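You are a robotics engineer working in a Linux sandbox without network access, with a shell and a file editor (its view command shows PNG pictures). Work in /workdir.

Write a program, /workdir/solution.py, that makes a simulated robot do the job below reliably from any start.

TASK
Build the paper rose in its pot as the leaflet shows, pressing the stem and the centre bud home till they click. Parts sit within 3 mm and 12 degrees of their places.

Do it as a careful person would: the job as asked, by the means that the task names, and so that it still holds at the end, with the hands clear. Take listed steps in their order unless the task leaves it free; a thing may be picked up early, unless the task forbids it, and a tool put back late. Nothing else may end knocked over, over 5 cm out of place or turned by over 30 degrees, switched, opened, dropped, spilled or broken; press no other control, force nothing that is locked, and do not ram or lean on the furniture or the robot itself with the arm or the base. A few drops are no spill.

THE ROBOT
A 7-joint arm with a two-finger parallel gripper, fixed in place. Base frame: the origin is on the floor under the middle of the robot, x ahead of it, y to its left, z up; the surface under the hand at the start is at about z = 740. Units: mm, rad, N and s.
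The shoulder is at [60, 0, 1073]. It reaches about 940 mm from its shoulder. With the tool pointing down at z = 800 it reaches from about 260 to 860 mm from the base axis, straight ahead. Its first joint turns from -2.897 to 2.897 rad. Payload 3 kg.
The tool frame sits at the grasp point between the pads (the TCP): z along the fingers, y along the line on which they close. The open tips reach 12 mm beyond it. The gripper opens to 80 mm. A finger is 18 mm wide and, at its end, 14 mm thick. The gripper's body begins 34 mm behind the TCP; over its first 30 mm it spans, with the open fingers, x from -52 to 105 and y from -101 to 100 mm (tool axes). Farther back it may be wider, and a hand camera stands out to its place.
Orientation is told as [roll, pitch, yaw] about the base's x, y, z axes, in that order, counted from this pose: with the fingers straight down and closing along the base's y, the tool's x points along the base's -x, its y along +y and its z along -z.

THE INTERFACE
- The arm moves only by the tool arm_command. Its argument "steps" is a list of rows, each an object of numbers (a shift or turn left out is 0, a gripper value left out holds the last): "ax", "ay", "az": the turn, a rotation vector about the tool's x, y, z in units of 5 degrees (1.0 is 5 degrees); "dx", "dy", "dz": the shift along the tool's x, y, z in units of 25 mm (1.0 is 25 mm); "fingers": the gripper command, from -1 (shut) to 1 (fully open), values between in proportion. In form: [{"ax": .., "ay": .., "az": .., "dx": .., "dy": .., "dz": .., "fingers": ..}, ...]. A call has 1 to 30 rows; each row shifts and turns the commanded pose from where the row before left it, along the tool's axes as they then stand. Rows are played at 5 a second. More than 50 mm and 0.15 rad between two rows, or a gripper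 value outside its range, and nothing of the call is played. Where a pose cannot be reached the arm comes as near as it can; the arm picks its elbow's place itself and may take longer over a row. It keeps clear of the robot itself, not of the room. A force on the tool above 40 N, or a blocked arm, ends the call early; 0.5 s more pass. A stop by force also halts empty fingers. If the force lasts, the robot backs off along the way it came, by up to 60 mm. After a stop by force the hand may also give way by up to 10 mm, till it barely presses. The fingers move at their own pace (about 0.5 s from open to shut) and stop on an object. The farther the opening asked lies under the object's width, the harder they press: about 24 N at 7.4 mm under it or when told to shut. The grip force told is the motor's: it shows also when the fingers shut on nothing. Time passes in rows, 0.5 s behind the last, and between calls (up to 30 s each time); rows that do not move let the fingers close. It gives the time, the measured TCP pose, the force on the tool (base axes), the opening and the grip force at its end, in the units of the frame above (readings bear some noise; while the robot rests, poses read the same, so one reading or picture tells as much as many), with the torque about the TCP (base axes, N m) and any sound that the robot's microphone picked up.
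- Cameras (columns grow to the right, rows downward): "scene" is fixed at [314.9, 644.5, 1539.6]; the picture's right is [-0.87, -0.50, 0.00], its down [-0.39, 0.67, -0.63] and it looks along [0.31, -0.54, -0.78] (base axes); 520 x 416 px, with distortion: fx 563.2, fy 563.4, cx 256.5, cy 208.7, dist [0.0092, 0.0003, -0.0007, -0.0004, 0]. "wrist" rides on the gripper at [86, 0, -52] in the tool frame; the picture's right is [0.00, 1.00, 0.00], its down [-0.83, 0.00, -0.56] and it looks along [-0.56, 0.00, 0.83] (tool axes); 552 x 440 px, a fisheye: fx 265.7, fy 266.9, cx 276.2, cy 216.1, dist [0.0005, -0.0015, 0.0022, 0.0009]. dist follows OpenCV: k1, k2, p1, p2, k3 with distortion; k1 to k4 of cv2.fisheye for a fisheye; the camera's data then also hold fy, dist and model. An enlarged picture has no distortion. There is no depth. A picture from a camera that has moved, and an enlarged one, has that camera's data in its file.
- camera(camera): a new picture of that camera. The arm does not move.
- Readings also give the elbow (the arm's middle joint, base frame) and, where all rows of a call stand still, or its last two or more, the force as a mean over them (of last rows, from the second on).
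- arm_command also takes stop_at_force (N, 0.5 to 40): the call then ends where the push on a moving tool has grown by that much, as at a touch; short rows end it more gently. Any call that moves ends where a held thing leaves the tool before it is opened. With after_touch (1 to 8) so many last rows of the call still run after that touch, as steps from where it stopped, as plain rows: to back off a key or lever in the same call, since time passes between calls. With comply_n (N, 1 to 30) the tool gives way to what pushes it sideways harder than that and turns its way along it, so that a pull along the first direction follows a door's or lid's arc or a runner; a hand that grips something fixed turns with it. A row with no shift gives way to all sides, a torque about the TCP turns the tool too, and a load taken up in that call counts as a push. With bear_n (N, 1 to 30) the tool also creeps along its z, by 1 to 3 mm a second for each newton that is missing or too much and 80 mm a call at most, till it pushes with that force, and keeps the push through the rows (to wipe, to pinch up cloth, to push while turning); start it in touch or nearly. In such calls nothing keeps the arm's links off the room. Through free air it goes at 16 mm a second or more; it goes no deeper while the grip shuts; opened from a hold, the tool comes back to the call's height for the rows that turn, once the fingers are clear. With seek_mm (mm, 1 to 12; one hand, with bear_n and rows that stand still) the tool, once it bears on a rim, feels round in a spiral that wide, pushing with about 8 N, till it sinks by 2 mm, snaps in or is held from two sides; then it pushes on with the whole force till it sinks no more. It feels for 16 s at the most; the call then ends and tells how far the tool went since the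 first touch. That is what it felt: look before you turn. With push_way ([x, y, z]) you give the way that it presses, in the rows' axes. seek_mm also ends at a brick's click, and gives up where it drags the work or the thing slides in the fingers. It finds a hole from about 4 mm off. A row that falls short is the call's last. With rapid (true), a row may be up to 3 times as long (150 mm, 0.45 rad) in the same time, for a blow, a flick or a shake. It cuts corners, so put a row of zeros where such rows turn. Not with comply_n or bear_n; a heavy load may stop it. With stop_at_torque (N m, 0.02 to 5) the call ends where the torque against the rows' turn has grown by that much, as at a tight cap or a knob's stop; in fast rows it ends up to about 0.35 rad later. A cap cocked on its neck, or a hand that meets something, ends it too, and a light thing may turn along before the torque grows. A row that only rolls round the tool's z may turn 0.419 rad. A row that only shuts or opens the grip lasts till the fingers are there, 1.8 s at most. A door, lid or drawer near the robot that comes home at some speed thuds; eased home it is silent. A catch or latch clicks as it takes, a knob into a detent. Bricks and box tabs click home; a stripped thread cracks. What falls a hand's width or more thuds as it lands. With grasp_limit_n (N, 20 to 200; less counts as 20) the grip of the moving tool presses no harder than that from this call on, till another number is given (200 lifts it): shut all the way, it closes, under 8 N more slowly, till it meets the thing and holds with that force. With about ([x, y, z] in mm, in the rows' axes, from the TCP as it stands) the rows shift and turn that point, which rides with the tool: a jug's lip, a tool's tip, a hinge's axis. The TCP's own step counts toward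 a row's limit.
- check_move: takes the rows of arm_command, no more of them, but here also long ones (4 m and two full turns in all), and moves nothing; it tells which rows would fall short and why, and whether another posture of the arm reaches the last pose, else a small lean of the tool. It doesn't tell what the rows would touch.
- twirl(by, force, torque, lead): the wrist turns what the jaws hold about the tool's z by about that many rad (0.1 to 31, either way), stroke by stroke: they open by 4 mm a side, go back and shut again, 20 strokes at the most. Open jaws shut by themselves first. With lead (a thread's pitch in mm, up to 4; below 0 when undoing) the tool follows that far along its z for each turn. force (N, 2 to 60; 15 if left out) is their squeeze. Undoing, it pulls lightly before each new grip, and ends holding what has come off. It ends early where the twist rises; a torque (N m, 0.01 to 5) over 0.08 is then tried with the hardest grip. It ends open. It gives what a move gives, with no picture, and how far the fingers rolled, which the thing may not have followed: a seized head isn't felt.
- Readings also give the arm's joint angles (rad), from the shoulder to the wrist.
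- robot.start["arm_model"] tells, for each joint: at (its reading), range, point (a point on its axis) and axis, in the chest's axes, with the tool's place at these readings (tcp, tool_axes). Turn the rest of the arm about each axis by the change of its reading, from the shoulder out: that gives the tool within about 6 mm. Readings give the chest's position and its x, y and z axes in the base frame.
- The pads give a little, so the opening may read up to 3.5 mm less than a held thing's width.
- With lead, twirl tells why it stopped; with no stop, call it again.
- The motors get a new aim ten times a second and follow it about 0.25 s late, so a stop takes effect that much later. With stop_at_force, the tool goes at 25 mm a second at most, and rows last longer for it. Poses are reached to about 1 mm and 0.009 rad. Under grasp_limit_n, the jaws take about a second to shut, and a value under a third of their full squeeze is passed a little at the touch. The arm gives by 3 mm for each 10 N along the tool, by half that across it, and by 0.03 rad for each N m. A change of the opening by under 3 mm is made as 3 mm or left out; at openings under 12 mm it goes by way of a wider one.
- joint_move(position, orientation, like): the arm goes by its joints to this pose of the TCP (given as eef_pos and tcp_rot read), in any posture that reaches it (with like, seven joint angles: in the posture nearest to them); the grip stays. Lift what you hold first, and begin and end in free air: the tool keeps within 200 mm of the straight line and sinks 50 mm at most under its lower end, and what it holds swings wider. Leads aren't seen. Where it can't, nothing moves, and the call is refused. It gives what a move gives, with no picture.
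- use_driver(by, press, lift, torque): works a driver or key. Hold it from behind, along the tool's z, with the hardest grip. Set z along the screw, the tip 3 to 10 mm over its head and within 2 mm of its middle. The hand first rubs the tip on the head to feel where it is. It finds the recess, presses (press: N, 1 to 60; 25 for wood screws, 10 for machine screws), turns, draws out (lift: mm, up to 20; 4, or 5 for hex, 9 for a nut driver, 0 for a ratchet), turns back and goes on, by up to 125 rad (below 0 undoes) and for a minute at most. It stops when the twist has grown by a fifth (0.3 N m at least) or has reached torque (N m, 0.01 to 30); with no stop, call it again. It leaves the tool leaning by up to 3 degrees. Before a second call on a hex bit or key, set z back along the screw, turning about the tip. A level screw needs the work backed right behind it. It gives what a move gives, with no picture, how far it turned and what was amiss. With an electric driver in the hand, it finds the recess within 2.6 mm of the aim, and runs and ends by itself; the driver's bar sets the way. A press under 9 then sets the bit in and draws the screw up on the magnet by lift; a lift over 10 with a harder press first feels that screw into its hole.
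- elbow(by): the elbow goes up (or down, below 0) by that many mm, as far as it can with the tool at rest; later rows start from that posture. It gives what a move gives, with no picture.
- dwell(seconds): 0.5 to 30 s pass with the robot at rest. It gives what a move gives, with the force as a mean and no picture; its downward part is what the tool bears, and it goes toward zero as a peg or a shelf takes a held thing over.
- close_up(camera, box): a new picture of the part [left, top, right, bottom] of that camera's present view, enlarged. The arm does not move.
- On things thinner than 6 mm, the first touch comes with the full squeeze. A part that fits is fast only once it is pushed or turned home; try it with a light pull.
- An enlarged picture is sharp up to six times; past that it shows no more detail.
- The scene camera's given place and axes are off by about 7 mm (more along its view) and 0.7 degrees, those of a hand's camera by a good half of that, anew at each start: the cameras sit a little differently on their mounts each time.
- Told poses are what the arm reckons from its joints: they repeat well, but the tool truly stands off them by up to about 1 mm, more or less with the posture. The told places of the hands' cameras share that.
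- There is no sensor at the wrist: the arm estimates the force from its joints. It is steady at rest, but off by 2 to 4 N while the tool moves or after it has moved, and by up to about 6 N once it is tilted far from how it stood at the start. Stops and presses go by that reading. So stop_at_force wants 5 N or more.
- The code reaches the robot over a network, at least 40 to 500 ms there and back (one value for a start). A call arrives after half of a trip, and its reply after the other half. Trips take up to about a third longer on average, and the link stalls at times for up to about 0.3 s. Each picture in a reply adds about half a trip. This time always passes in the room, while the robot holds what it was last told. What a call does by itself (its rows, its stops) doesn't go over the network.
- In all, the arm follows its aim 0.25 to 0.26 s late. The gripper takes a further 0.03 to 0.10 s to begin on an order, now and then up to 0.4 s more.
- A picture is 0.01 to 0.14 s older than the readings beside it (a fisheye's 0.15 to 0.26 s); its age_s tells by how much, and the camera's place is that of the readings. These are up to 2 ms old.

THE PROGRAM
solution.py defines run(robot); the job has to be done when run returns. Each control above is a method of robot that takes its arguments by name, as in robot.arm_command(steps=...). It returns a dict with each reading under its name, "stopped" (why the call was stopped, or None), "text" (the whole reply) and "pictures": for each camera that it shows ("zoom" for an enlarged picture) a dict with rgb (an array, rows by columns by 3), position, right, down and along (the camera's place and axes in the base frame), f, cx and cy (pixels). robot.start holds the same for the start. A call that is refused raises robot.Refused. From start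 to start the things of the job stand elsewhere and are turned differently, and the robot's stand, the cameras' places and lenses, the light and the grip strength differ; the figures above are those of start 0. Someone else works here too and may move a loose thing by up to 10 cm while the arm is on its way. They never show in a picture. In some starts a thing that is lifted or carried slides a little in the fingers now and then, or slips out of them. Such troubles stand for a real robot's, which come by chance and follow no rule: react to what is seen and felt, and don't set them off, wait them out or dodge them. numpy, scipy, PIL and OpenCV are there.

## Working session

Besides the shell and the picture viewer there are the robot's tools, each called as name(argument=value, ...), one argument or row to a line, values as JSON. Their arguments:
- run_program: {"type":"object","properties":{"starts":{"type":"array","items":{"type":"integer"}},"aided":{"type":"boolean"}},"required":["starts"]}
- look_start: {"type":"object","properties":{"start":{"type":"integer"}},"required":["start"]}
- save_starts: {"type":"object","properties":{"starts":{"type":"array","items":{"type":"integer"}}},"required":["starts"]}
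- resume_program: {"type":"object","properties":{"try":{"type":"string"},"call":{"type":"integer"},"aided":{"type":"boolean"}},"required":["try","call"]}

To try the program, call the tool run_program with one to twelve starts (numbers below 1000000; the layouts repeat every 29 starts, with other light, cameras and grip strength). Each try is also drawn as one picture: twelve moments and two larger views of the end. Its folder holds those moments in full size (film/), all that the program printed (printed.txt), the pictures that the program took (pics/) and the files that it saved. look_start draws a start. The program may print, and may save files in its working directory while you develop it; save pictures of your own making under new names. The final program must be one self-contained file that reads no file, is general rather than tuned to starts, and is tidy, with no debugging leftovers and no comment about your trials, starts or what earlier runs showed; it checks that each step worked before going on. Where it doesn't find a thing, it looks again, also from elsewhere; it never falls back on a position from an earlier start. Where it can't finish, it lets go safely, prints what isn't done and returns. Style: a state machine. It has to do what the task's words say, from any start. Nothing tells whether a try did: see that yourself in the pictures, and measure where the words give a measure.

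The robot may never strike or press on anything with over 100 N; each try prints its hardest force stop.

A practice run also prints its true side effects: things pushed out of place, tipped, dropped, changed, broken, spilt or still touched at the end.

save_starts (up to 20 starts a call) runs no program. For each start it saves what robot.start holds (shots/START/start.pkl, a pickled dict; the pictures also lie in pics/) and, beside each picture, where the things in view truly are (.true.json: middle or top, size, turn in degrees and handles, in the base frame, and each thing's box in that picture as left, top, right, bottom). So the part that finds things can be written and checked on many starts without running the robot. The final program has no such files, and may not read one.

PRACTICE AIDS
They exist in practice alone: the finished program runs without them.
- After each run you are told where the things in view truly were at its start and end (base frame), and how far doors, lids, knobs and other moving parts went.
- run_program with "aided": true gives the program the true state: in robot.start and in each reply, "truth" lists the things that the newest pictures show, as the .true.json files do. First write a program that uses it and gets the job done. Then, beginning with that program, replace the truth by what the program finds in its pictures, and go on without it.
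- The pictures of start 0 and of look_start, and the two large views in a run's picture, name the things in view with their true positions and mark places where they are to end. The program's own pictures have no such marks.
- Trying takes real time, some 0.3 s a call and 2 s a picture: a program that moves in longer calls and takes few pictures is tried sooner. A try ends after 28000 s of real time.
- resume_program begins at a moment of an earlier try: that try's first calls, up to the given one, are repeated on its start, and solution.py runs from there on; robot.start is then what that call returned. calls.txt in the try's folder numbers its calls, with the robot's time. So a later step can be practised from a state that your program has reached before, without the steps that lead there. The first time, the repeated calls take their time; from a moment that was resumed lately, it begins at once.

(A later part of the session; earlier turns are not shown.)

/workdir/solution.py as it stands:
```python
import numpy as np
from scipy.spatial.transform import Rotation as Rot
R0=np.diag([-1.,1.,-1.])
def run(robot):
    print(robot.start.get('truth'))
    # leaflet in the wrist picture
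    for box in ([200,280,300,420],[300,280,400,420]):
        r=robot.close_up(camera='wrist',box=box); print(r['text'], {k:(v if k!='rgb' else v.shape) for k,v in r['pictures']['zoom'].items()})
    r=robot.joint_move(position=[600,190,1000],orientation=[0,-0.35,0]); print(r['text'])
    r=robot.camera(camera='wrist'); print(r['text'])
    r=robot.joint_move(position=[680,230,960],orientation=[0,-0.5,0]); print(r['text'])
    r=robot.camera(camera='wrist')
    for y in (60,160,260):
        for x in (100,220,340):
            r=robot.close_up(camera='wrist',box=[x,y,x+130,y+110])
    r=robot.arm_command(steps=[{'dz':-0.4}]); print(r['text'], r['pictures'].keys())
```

View /workdir/pics/a.png

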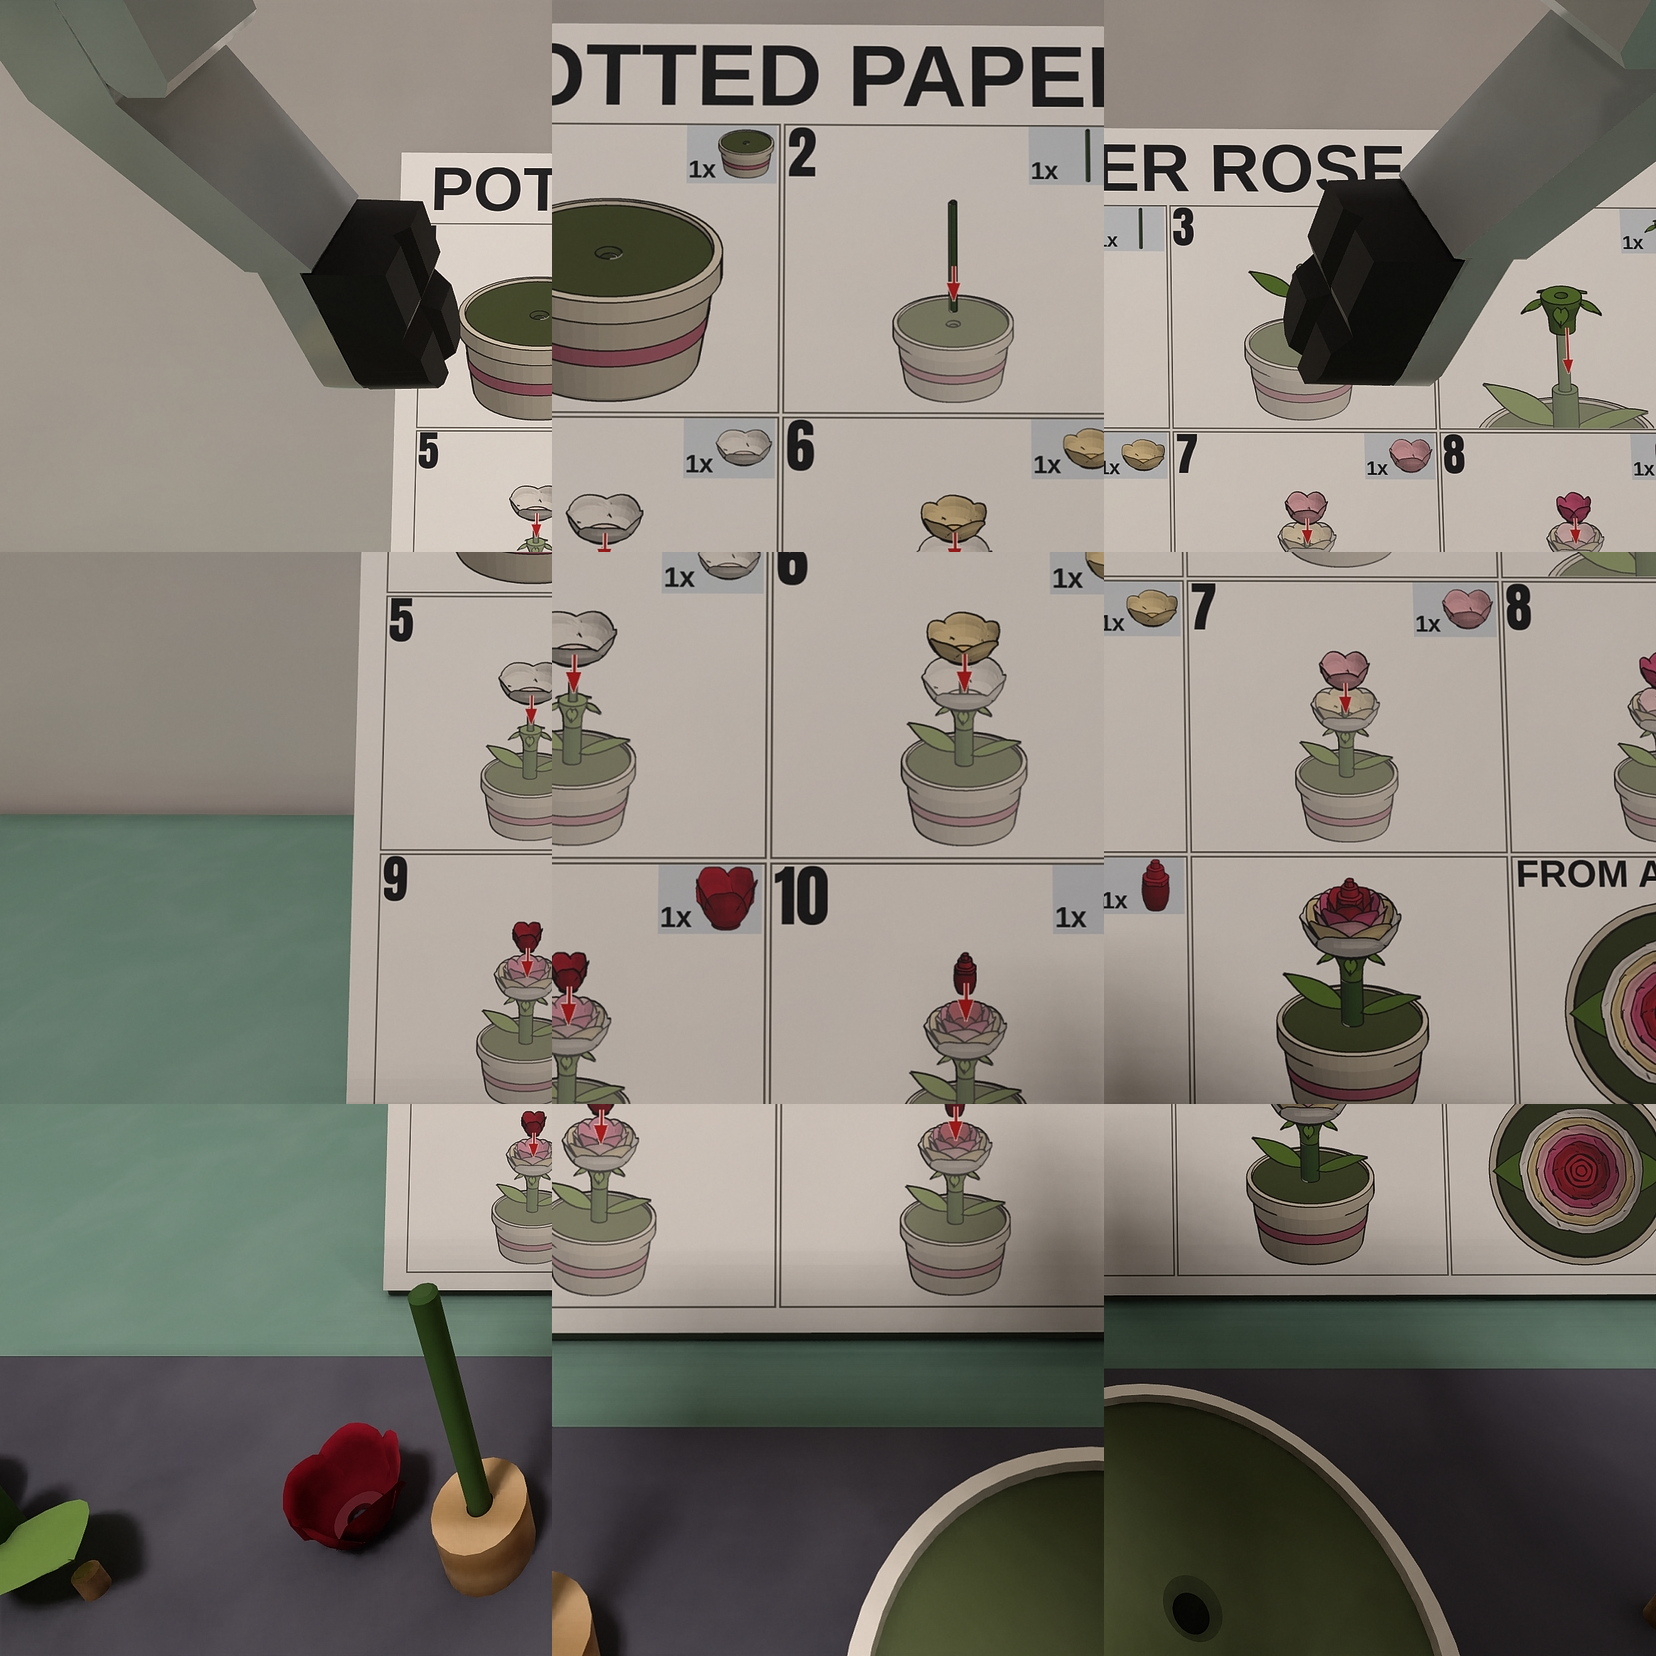

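View /workdir/runs/003_start0/film.png

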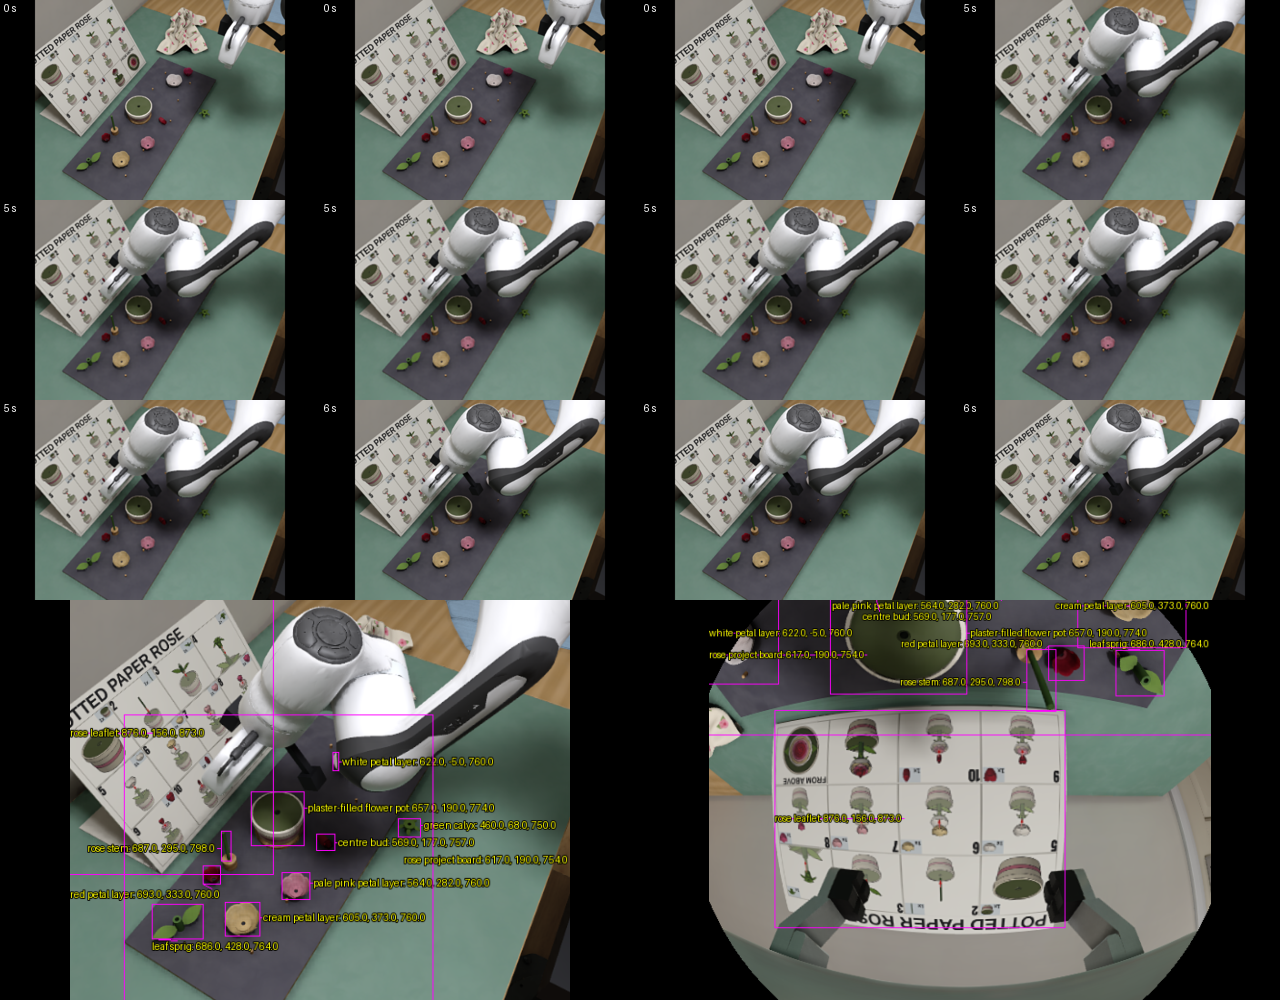

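```bash
mkdir -p /workdir/dev; cd /workdir; cat > dev/base.py <<'E'
import numpy as np, cv2, pickle
from scipy.spatial.transform import Rotation as Rot
R0=np.diag([-1.,1.,-1.])
def rpy2R(rpy): return Rot.from_euler('xyz',rpy).as_matrix()@R0
def R2rpy(R): return Rot.from_matrix(R@R0.T).as_euler('xyz')
class Arm:
    def __init__(s,robot):
        s.r=robot; s.take(robot.start); s.cp=s.p.copy(); s.cR=s.R.copy()
        w=robot.start['pictures']['wrist']; s.w=w
        s.camp=s.R.T@(w['position']-s.p); s.camR=s.R.T@np.array([w['right'],w['down'],w['along']]).T
        s.log=[]
    def take(s,r):
        s.last=r; s.p=np.array(r['eef_pos']); s.R=rpy2R(r['tcp_rot']); return r
    def rows(s,p,R,step=40,rstep=0.12,f=None):
        d=np.asarray(p,float)-s.p; rv=Rot.from_matrix(s.R.T@R).as_rotvec()
        n=int(max(1,np.ceil(np.linalg.norm(d)/step),np.ceil(np.linalg.norm(rv)/rstep)))
        out=[]
        for i in range(n):
            Ri=s.R@Rot.from_rotvec(rv*i/n).as_matrix(); t=Ri.T@d/n/25; a=np.degrees(rv/n)/5
            row=dict(dx=t[0],dy=t[1],dz=t[2],ax=a[0],ay=a[1],az=a[2])
            if f is not None: row['fingers']=f
            out.append({k:float(v) for k,v in row.items()})
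        return out
    def go(s,p,R=None,step=40,rstep=0.12,f=None,**kw):
        if R is None: R=s.R
        rows=s.rows(p,R,step,rstep,f)
        for i in range(0,len(rows),30):
            r=s.take(s.r.arm_command(steps=rows[i:i+30],**kw))
            if r['stopped']: print('STOP',r['stopped']); break
        return r
    def grip(s,w,**kw): return s.take(s.r.arm_command(steps=[{'fingers':w/40-1}],**kw))
    def px(s,P):
        c=s.camR.T@(s.R.T@(np.asarray(P,float)-s.p)-s.camp); w=s.w
        rr=np.hypot(c[0],c[1]); th=np.arctan2(rr,c[2]); k=w['dist']
        td=th*(1+k[0]*th**2+k[1]*th**4+k[2]*th**6+k[3]*th**8)
        return np.array([w['cx']+w['f']*td*c[0]/max(rr,1e-9),w['cy']+w['fy']*td*c[1]/max(rr,1e-9)]),np.linalg.norm(c)
    def zoom(s,P,rad,tag=''):
        u,d=s.px(P); h=rad/d*s.w['f']
        r=s.r.close_up(camera='wrist',box=[float(u[0]-h),float(u[1]-h),float(u[0]+h),float(u[1]+h)])
        z=r['pictures']['zoom']; s.log.append(dict(tag=tag,pic=z,p=s.p.copy(),R=s.R.copy(),truth=r.get('truth'),width=s.last['width'])); return z
    def aim(s,P,dist,R,dirt=(-0.3,0,0.95)):
        d=np.array(dirt); d=d/np.linalg.norm(d)
        return np.asarray(P,float)-R@(s.camp+d*dist)
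    def save(s): pickle.dump(s.log,open('log.pkl','wb'))
E
cat > dev/e1.py <<'E'
def run(robot):
    A=Arm(robot); T={t['name']:t for t in robot.start['truth']}
    # leaflet panels
    R=rpy2R([0,-0.5,0])
    for y in (230,90):
        A.go([680,y,1000],R); A.go([680,y,960],R)
        print(A.last['text'])
        robot.camera(camera='wrist')
        if y==230:
            for box in ([150,130,200,200],[90,120,150,190]): robot.close_up(camera='wrist',box=box)
    A.go([600,190,1020],rpy2R([0,0,0]))
    for n in ['leaf sprig','green calyx','white petal layer','cream petal layer','pale pink petal layer','deep pink petal layer','red petal layer','centre bud']:
        P=np.array(T[n]['centre']); rad=max(T[n]['size'])*0.62
        R=rpy2R([0,0,0])
        A.go(A.aim(P,200,R,(0,0,1)),R); A.zoom(P,rad,n)
        R=rpy2R([0,0,0])
        A.go(A.aim(P,190,R,(-0.66,0,0.75))+[0,0,0],R); A.zoom(P,rad,n)
        A.go(A.p+[0,0,80])
    A.save()
E
cat dev/base.py dev/e1.py > solution.py
```

```text
(no output)
```

run_program(
  starts=[0],
  aided=true,
)

```text
start 0: the program ran to its end; ended at 49 s after 49 calls; force stops 0; side effects: none; picture: runs/004_start0/film.png
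truly, at the start (base frame, mm): leaf sprig middle [686.0, 428.0, 764.0], turned -109.0 degrees; green calyx middle [460.0, 68.0, 750.0], turned -34.0 degrees; white petal layer middle [622.0, -5.0, 760.0], turned 178.0 degrees; cream petal layer middle [605.0, 373.0, 760.0], turned 100.0 degrees; pale pink petal layer middle [564.0, 282.0, 760.0], turned -62.0 degrees; deep pink petal layer middle [597.0, -76.0, 760.0], turned -47.0 degrees; red petal layer middle [693.0, 333.0, 760.0], turned 164.0 degrees; rose stem middle [687.0, 295.0, 798.0], turned -90.0 degrees; centre bud middle [569.0, 177.0, 757.0], turned -18.0 degrees; plaster-filled flower pot middle [657.0, 190.0, 774.0], turned -90.0 degrees; rose project board middle [617.0, 190.0, 754.0], turned -90.0 degrees
truly, at the end (base frame, mm): leaf sprig middle [686.0, 428.0, 764.0], turned -109.0 degrees; green calyx middle [460.0, 68.0, 750.0], turned -34.0 degrees; white petal layer middle [622.0, -5.0, 760.0], turned 178.0 degrees; cream petal layer middle [605.0, 373.0, 760.0], turned 100.0 degrees; pale pink petal layer middle [564.0, 282.0, 760.0], turned -62.0 degrees; deep pink petal layer middle [597.0, -76.0, 760.0], turned -47.0 degrees; red petal layer middle [693.0, 333.0, 760.0], turned 164.0 degrees; rose stem middle [687.0, 295.0, 798.0], turned -90.0 degrees; centre bud middle [569.0, 177.0, 757.0], turned -18.0 degrees; plaster-filled flower pot middle [657.0, 190.0, 774.0], turned -90.0 degrees; rose project board middle [617.0, 190.0, 754.0], turned -90.0 degrees; rose leaflet middle [876.0, 156.0, 873.0], turned -90.0 degrees
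t: 3.1
eef_pos: [680.3, 230.3, 961.2]
tcp_rot: [0.002, -0.503, 0.004]
force: [2.4, -0.9, -1.1]
moment: [-0.1, 0.2, 0.36]
width: 80.1
grip_force: 0.1
joint angles: [0.298, 0.328, 0.038, 2.082, -0.592, 0.298, 0.857]
elbow: [231.0, 56.1, 1345.9]
joints allow a turn about the tool's z of: [2.443, -4.887]
chest position: [-0.1, 0.1, 1073.0]
chest axes: [[1.0, 0.0, 0.0], [0.0, 1.0, -0.0001], [0.0, 0.0001, 1.0]]
t: 6.0
eef_pos: [680.1, 89.8, 960.3]
tcp_rot: [0.0, -0.494, -0.002]
force: [1.8, -0.7, 0.6]
moment: [-0.13, 0.15, 0.24]
width: 80.1
grip_force: 0.1
joint angles: [0.047, 0.244, 0.066, 2.243, -0.394, 0.176, 0.48]
elbow: [216.1, 12.9, 1360.0]
joints allow a turn about the tool's z of: [2.618, -4.712]
chest position: [-0.1, 0.0, 1073.0]
chest axes: [[1.0, 0.0, 0.0001], [0.0, 1.0, 0.0], [-0.0001, 0.0, 1.0]]
```

```bash
cd /workdir; ls runs/004_start0 runs/004_start0/pics | head -20; cat > dev/mont.py <<'E'
import sys,glob,numpy as np
from PIL import Image
def mont(ims,cols,out,size=None,gamma=1.0,rot=False):
    ims=[Image.open(i).convert('RGB') if isinstance(i,str) else Image.fromarray(i) if isinstance(i,np.ndarray) else i for i in ims]
    if size: ims=[i.resize((size,int(size*i.height/i.width)),Image.LANCZOS) for i in ims]
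    w=max(i.width for i in ims);h=max(i.height for i in ims)
    M=Image.new('RGB',(w*cols,h*((len(ims)+cols-1)//cols)))
    for j,i in enumerate(ims): M.paste(i.rotate(180) if rot else i,(j%cols*w,j//cols*h))
    if gamma!=1: M=Image.fromarray((255*(np.array(M)/255)**gamma).astype(np.uint8))
    M.save(out)
E
python3 -c "
import sys; sys.path.insert(0,'dev')
from mont import *
fs=sorted(glob.glob('runs/004_start0/pics/*zoom.png'))[2:]
mont(fs,4,'pics/a.png',size=480,gamma=0.7,rot=True)"
```

```text
runs/004_start0:
calls.txt
film
film.png
log.pkl
pics
printed.txt
solution.py

runs/004_start0/pics:
000_scene.json
000_scene.png
000_wrist.json
000_wrist.png
003_wrist.json
003_wrist.png
004_zoom.json
004_zoom.png
005_zoom.json
005_zoom.png
```

View /workdir/pics/a.png

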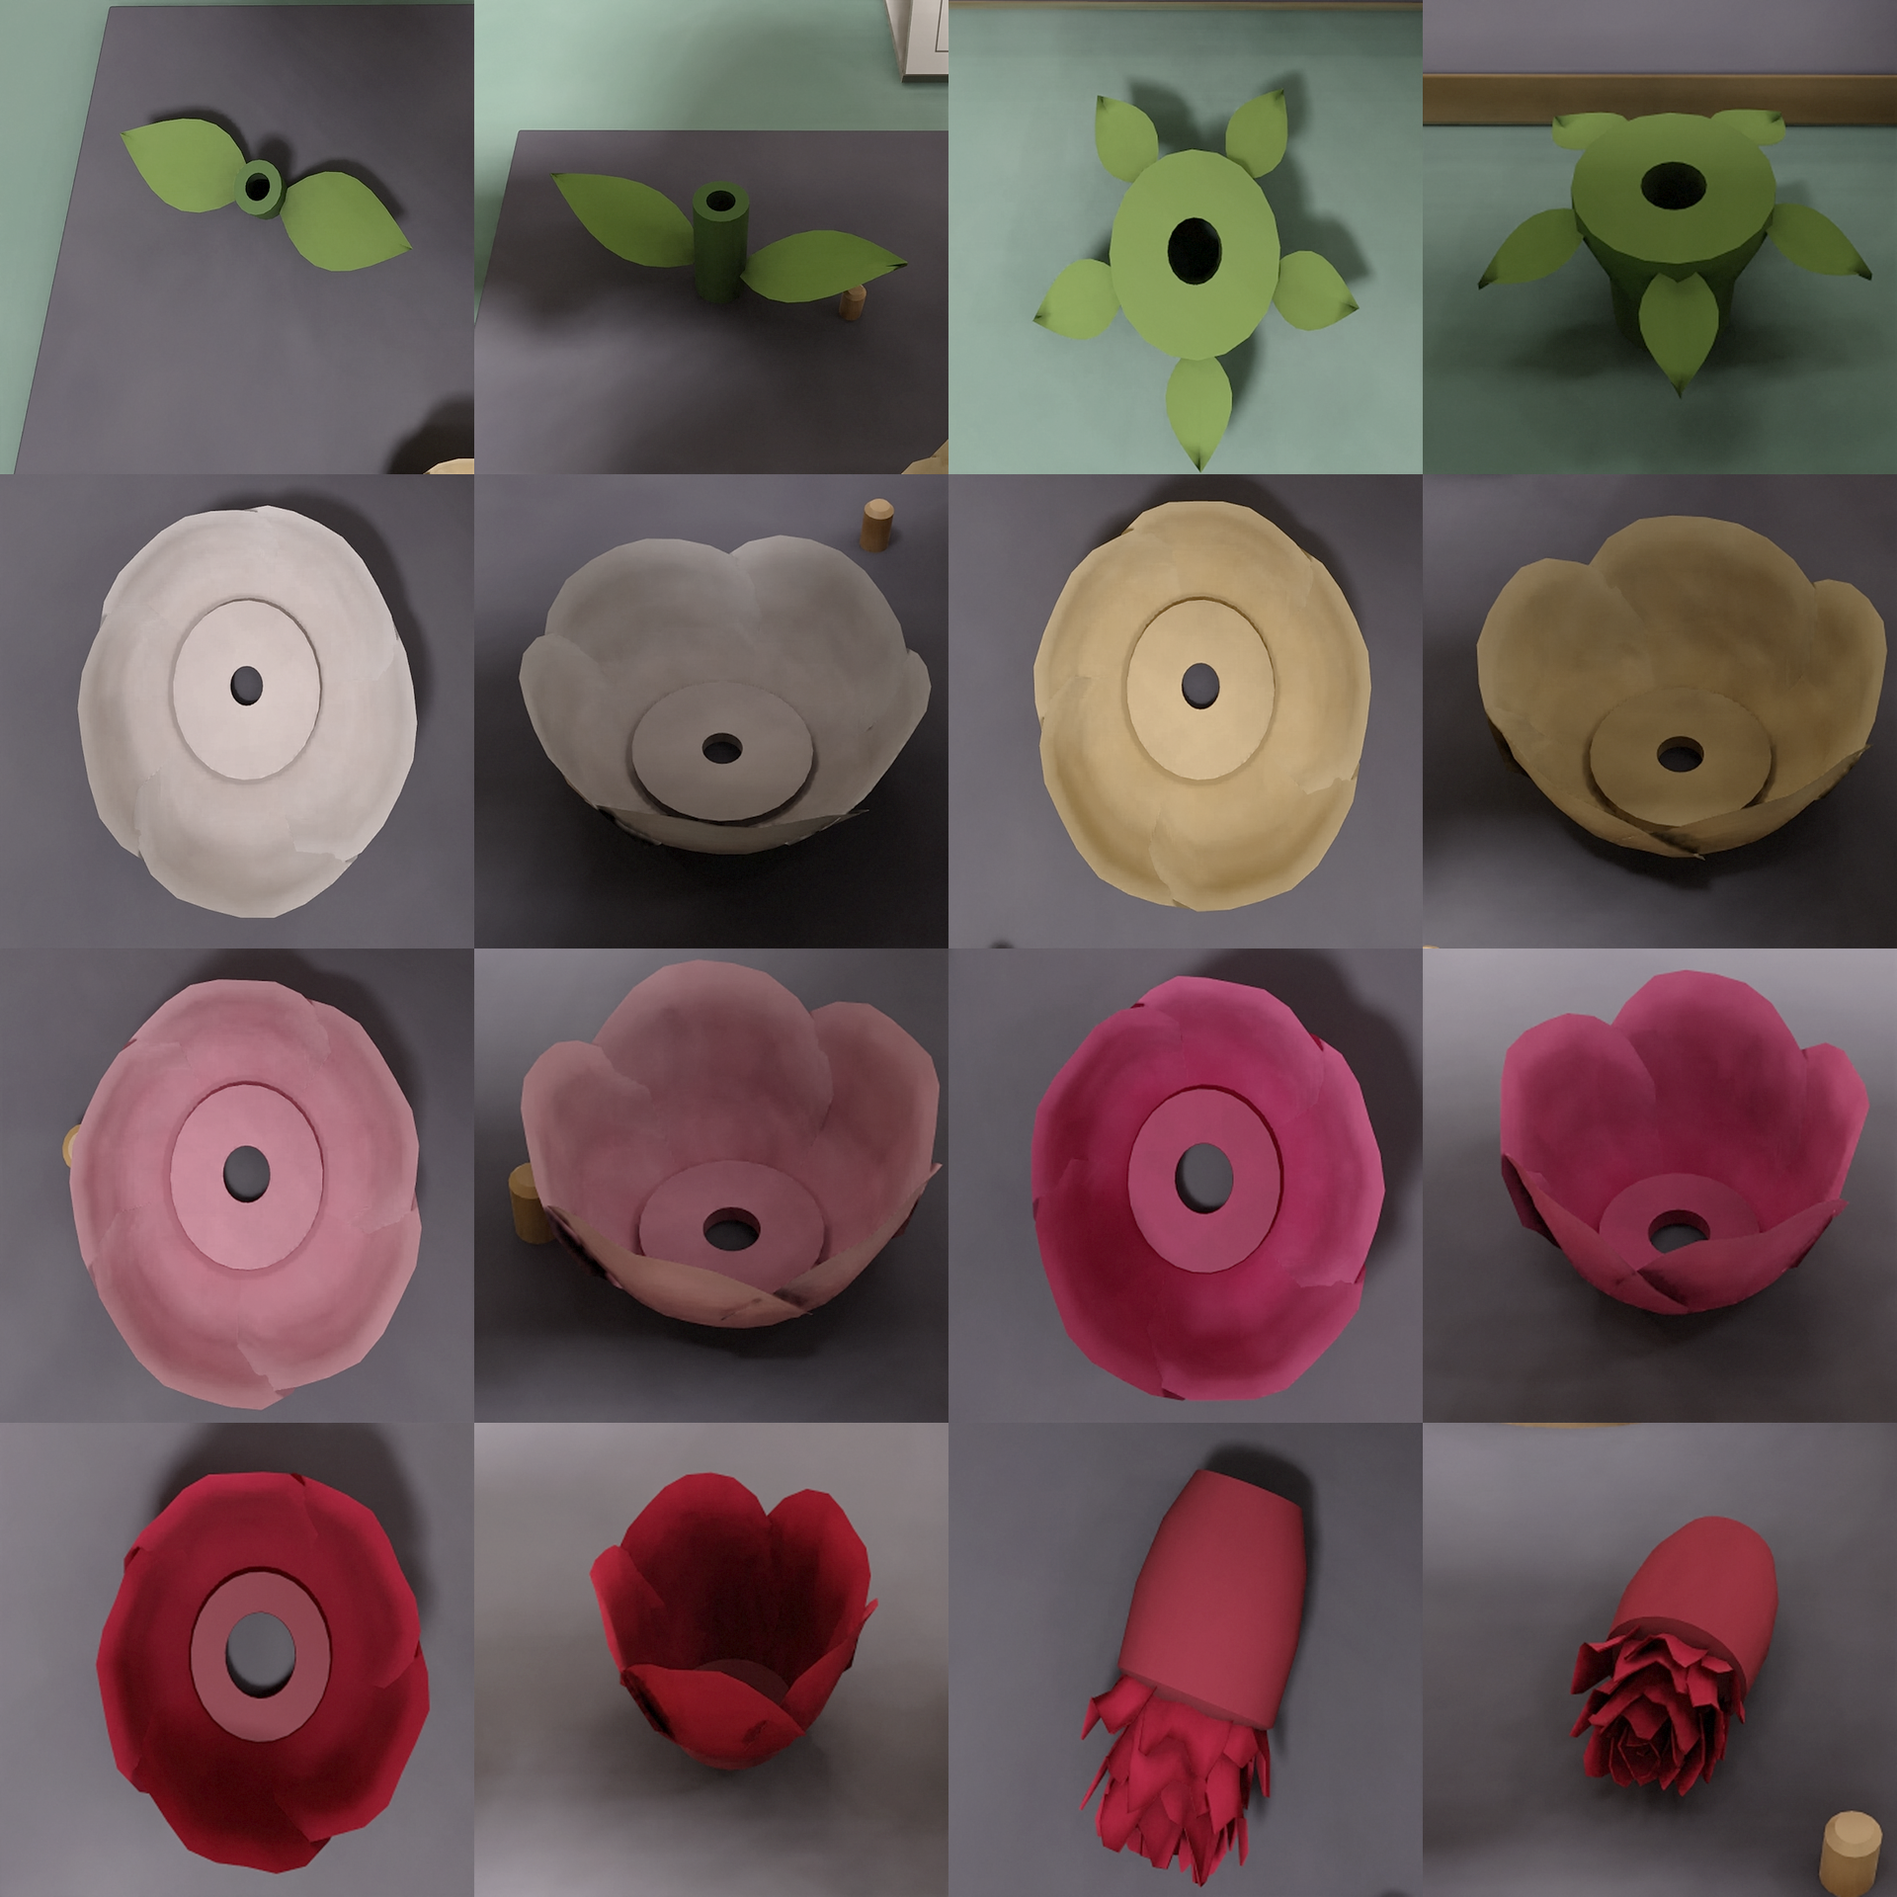

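```bash
cd /workdir; cat > dev/e2.py <<'E'
def run(robot):
    A=Arm(robot)
    R=rpy2R([0,-0.45,0])
    A.go([640,156,1050],R)
    # leaflet plane guess
    for y in (230,80):
        A.go([690,y,1000],R); A.go([700,y,965],R); robot.camera(camera='wrist')
    for y in (276,196,116,36):
        A.go([700,y,965],R)
        for k,(x,z) in enumerate([(885,912),(850,850),(815,788)]):
            A.zoom([x,y,z],42,'panel')
    A.save()
E
cat dev/base.py dev/e2.py > solution.py
```

```text
(no output)
```

run_program(
  starts=[0],
)

```text
start 0: the program ran to its end; ended at 16 s after 23 calls; force stops 0; side effects: none; picture: runs/005_start0/film.png
truly, at the start (base frame, mm): leaf sprig middle [686.0, 428.0, 764.0], turned -109.0 degrees; green calyx middle [460.0, 68.0, 750.0], turned -34.0 degrees; white petal layer middle [622.0, -5.0, 760.0], turned 178.0 degrees; cream petal layer middle [605.0, 373.0, 760.0], turned 100.0 degrees; pale pink petal layer middle [564.0, 282.0, 760.0], turned -62.0 degrees; deep pink petal layer middle [597.0, -76.0, 760.0], turned -47.0 degrees; red petal layer middle [693.0, 333.0, 760.0], turned 164.0 degrees; rose stem middle [687.0, 295.0, 798.0], turned -90.0 degrees; centre bud middle [569.0, 177.0, 757.0], turned -18.0 degrees; plaster-filled flower pot middle [657.0, 190.0, 774.0], turned -90.0 degrees; rose project board middle [617.0, 190.0, 754.0], turned -90.0 degrees
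truly, at the end (base frame, mm): leaf sprig middle [686.0, 428.0, 764.0], turned -109.0 degrees; green calyx middle [460.0, 68.0, 750.0], turned -34.0 degrees; white petal layer middle [622.0, -5.0, 760.0], turned 178.0 degrees; cream petal layer middle [605.0, 373.0, 760.0], turned 100.0 degrees; pale pink petal layer middle [564.0, 282.0, 760.0], turned -62.0 degrees; deep pink petal layer middle [597.0, -76.0, 760.0], turned -47.0 degrees; red petal layer middle [693.0, 333.0, 760.0], turned 164.0 degrees; rose stem middle [687.0, 295.0, 798.0], turned -90.0 degrees; centre bud middle [569.0, 177.0, 757.0], turned -18.0 degrees; plaster-filled flower pot middle [657.0, 190.0, 774.0], turned -90.0 degrees; rose leaflet middle [876.0, 156.0, 873.0], turned -90.0 degrees; rose project board middle [617.0, 190.0, 754.0], turned -90.0 degrees; floral cloth middle [744.0, -325.0, 766.0], its own corners [[787.0, -370.0, 740.0], [697.0, -464.0, 758.0], [612.0, -245.0, 740.0], [759.0, -143.0, 740.0]], 29% lying open
```

```bash
cd /workdir; python3 -c "
import sys; sys.path.insert(0,'dev')
from mont import *
fs=sorted(glob.glob('runs/005_start0/pics/*zoom.png'))
fs=[fs[c*3+r] for r in (2,1,0) for c in (0,1,2,3)]
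fs=[fs[8+c] for c in range(4)]+fs[4:8]+fs[0:4]
mont(fs,4,'pics/a.png',size=500,gamma=0.8,rot=True)"
```

```text
(no output)
```

View /workdir/pics/a.png

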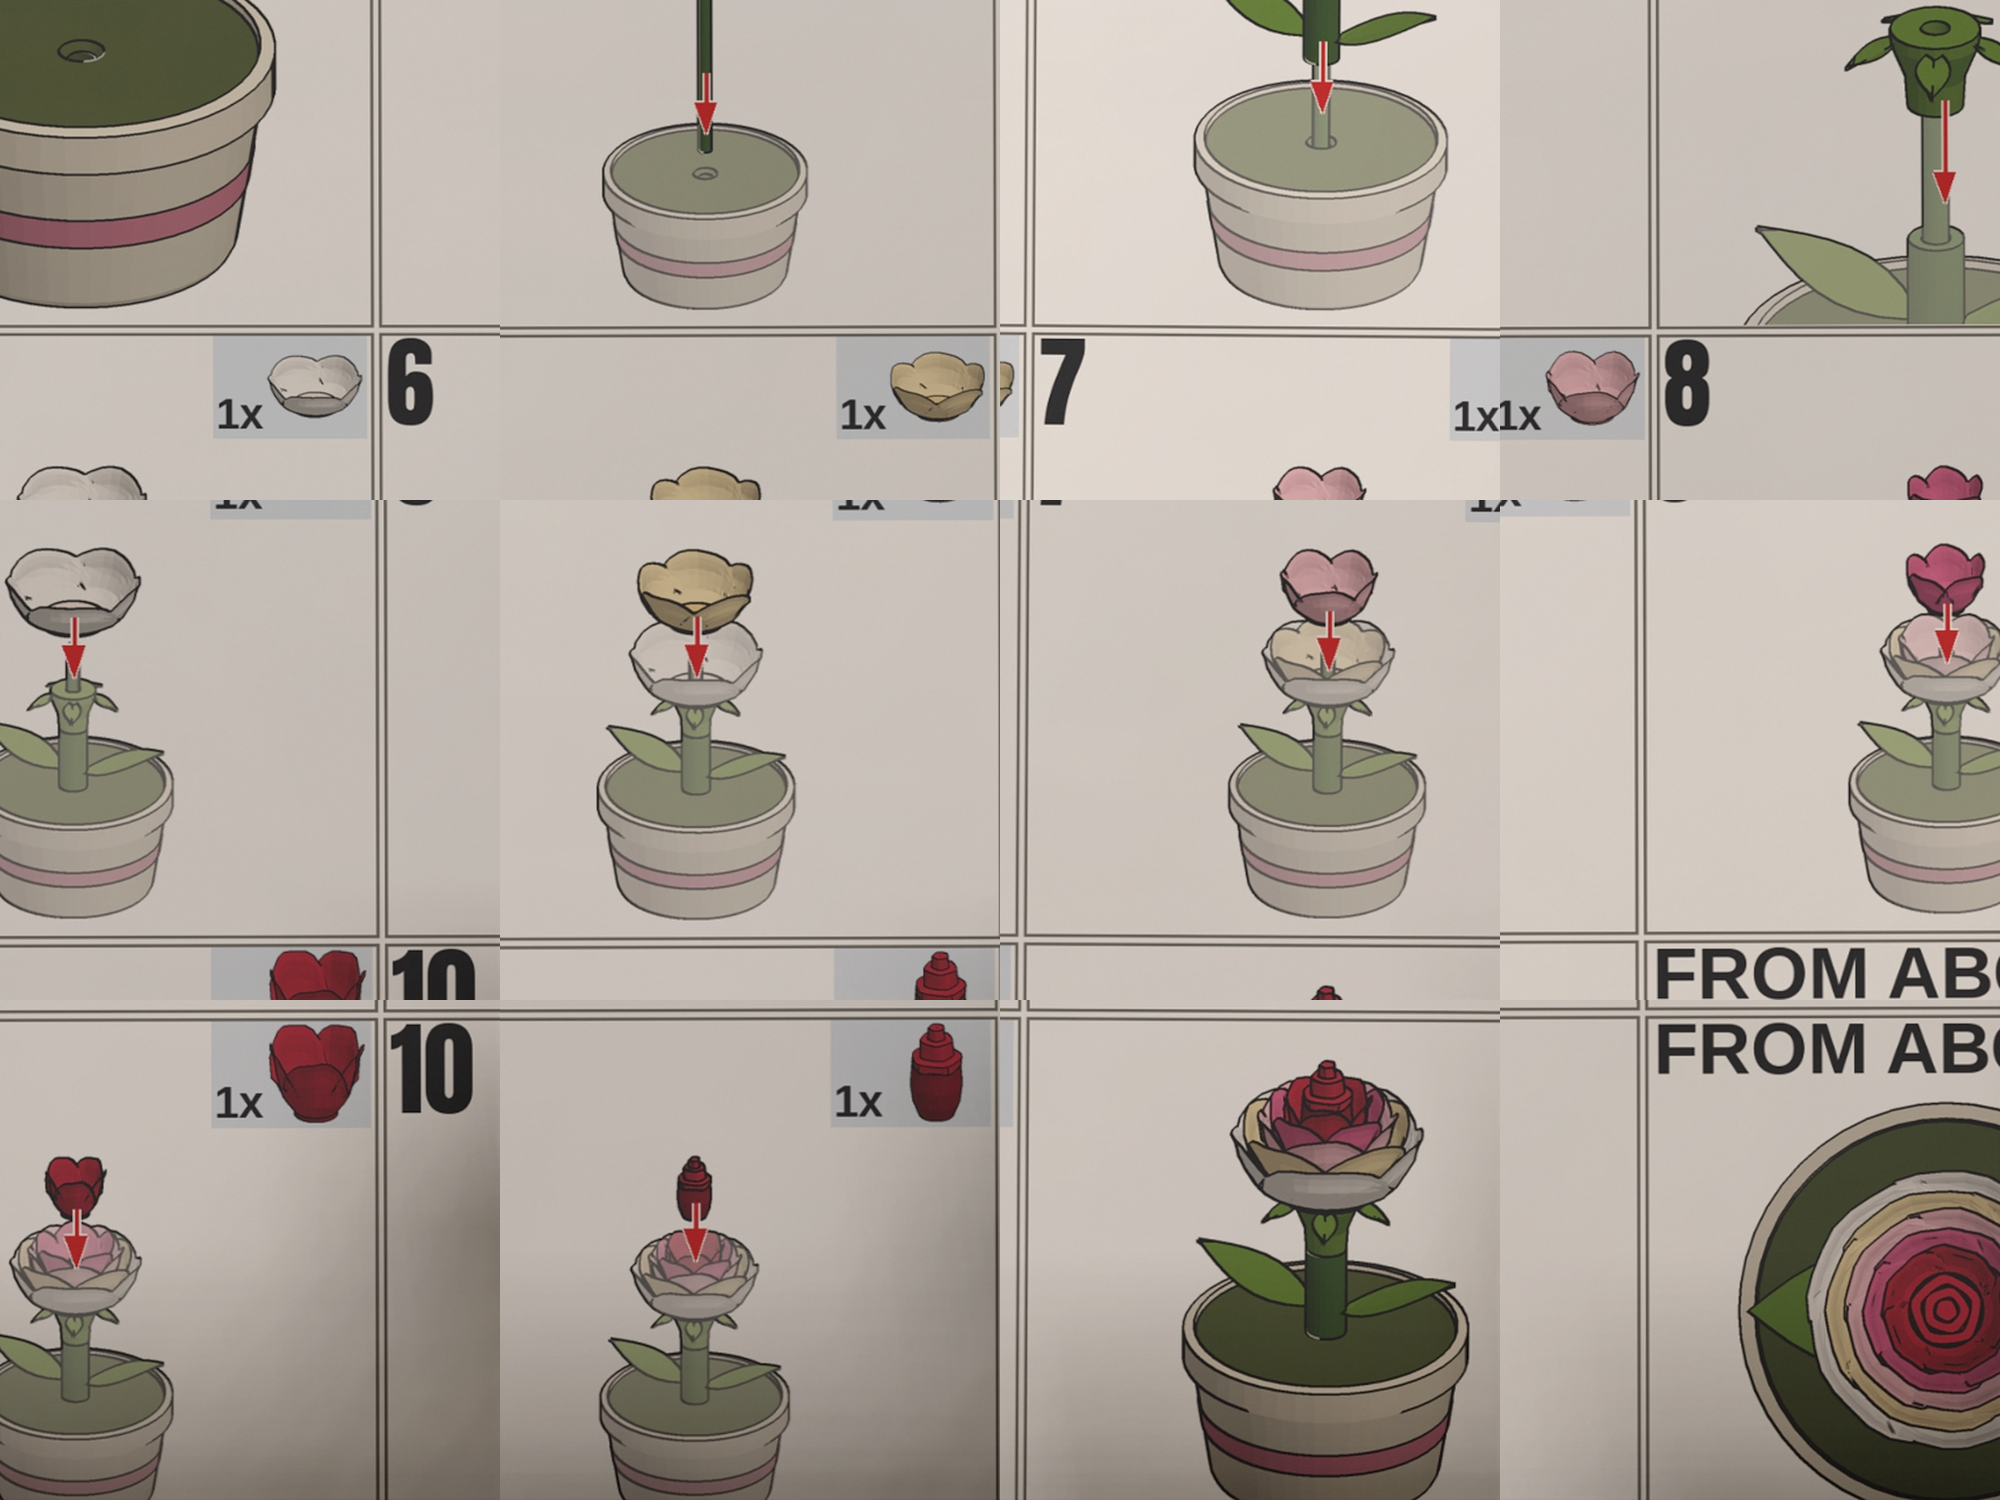

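```bash
cd /workdir; cat > dev/e3.py <<'E'
def spx(w,P):
    c=np.array([w['right'],w['down'],w['along']])@(np.asarray(P)-w['position']); return np.array([w['cx']+w['f']*c[0]/c[2],w['cy']+w['f']*c[1]/c[2]]),c[2]
def run(robot):
    A=Arm(robot); sc=robot.start['pictures']['scene']
    def szoom(P,rad):
        u,d=spx(sc,P); h=rad/d*sc['f']
        z=robot.close_up(camera='scene',box=[float(u[0]-h),float(u[1]-h),float(u[0]+h),float(u[1]+h)])['pictures']['zoom']
        A.log.append(dict(tag='scene',pic=z,p=A.p.copy(),R=A.R.copy(),width=A.last['width']))
    for w in (80,40,0):
        A.grip(w); A.go(A.p)
        A.zoom(A.p+A.R@[0,w/2+4,0],24,'fing'); 
    A.grip(80)
    # tool z across the scene camera's view
    P=np.array([480,330,1050.]); v=P-sc['position']; v/=np.linalg.norm(v)
    z=np.array([0,0,-1.]); z=z-v*(z@v); z/=np.linalg.norm(z)
    for x in (np.cross(v,z), v, -v, -np.cross(v,z)):
        R=np.array([x,np.cross(z,x),z]).T
        try:
            A.take(robot.joint_move(position=P.tolist(),orientation=R2rpy(R).tolist()))
            szoom(A.p-A.R[:,2]*75,135); szoom(A.p-A.R[:,2]*15,55)
        except robot.Refused as e: print(e)
    A.save()
E
cat dev/base.py dev/e3.py > solution.py
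```

```text
(no output)
```

run_program(
  starts=[0],
  aided=true,
)

```text
start 0: the program ran to its end; ended at 22 s after 22 calls; force stops 0; side effects: none; picture: runs/006_start0/film.png
truly, at the start (base frame, mm): leaf sprig middle [686.0, 428.0, 764.0], turned -109.0 degrees; green calyx middle [460.0, 68.0, 750.0], turned -34.0 degrees; white petal layer middle [622.0, -5.0, 760.0], turned 178.0 degrees; cream petal layer middle [605.0, 373.0, 760.0], turned 100.0 degrees; pale pink petal layer middle [564.0, 282.0, 760.0], turned -62.0 degrees; deep pink petal layer middle [597.0, -76.0, 760.0], turned -47.0 degrees; red petal layer middle [693.0, 333.0, 760.0], turned 164.0 degrees; rose stem middle [687.0, 295.0, 798.0], turned -90.0 degrees; centre bud middle [569.0, 177.0, 757.0], turned -18.0 degrees; plaster-filled flower pot middle [657.0, 190.0, 774.0], turned -90.0 degrees; rose project board middle [617.0, 190.0, 754.0], turned -90.0 degrees
truly, at the end (base frame, mm): leaf sprig middle [686.0, 428.0, 764.0], turned -109.0 degrees; green calyx middle [460.0, 68.0, 750.0], turned -34.0 degrees; white petal layer middle [622.0, -5.0, 760.0], turned 178.0 degrees; cream petal layer middle [605.0, 373.0, 760.0], turned 100.0 degrees; pale pink petal layer middle [564.0, 282.0, 760.0], turned -62.0 degrees; deep pink petal layer middle [597.0, -76.0, 760.0], turned -47.0 degrees; red petal layer middle [693.0, 333.0, 760.0], turned 164.0 degrees; rose stem middle [687.0, 295.0, 798.0], turned -90.0 degrees; centre bud middle [569.0, 177.0, 757.0], turned -18.0 degrees; plaster-filled flower pot middle [657.0, 190.0, 774.0], turned -90.0 degrees; rose project board middle [617.0, 190.0, 754.0], turned -90.0 degrees
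```

```bash
cd /workdir; python3 -c "
import sys; sys.path.insert(0,'dev')
from mont import *
fs=sorted(glob.glob('runs/006_start0/pics/*zoom.png'))
mont(fs,4,'pics/a.png',size=480,gamma=0.55)"
```

```text
(no output)
```

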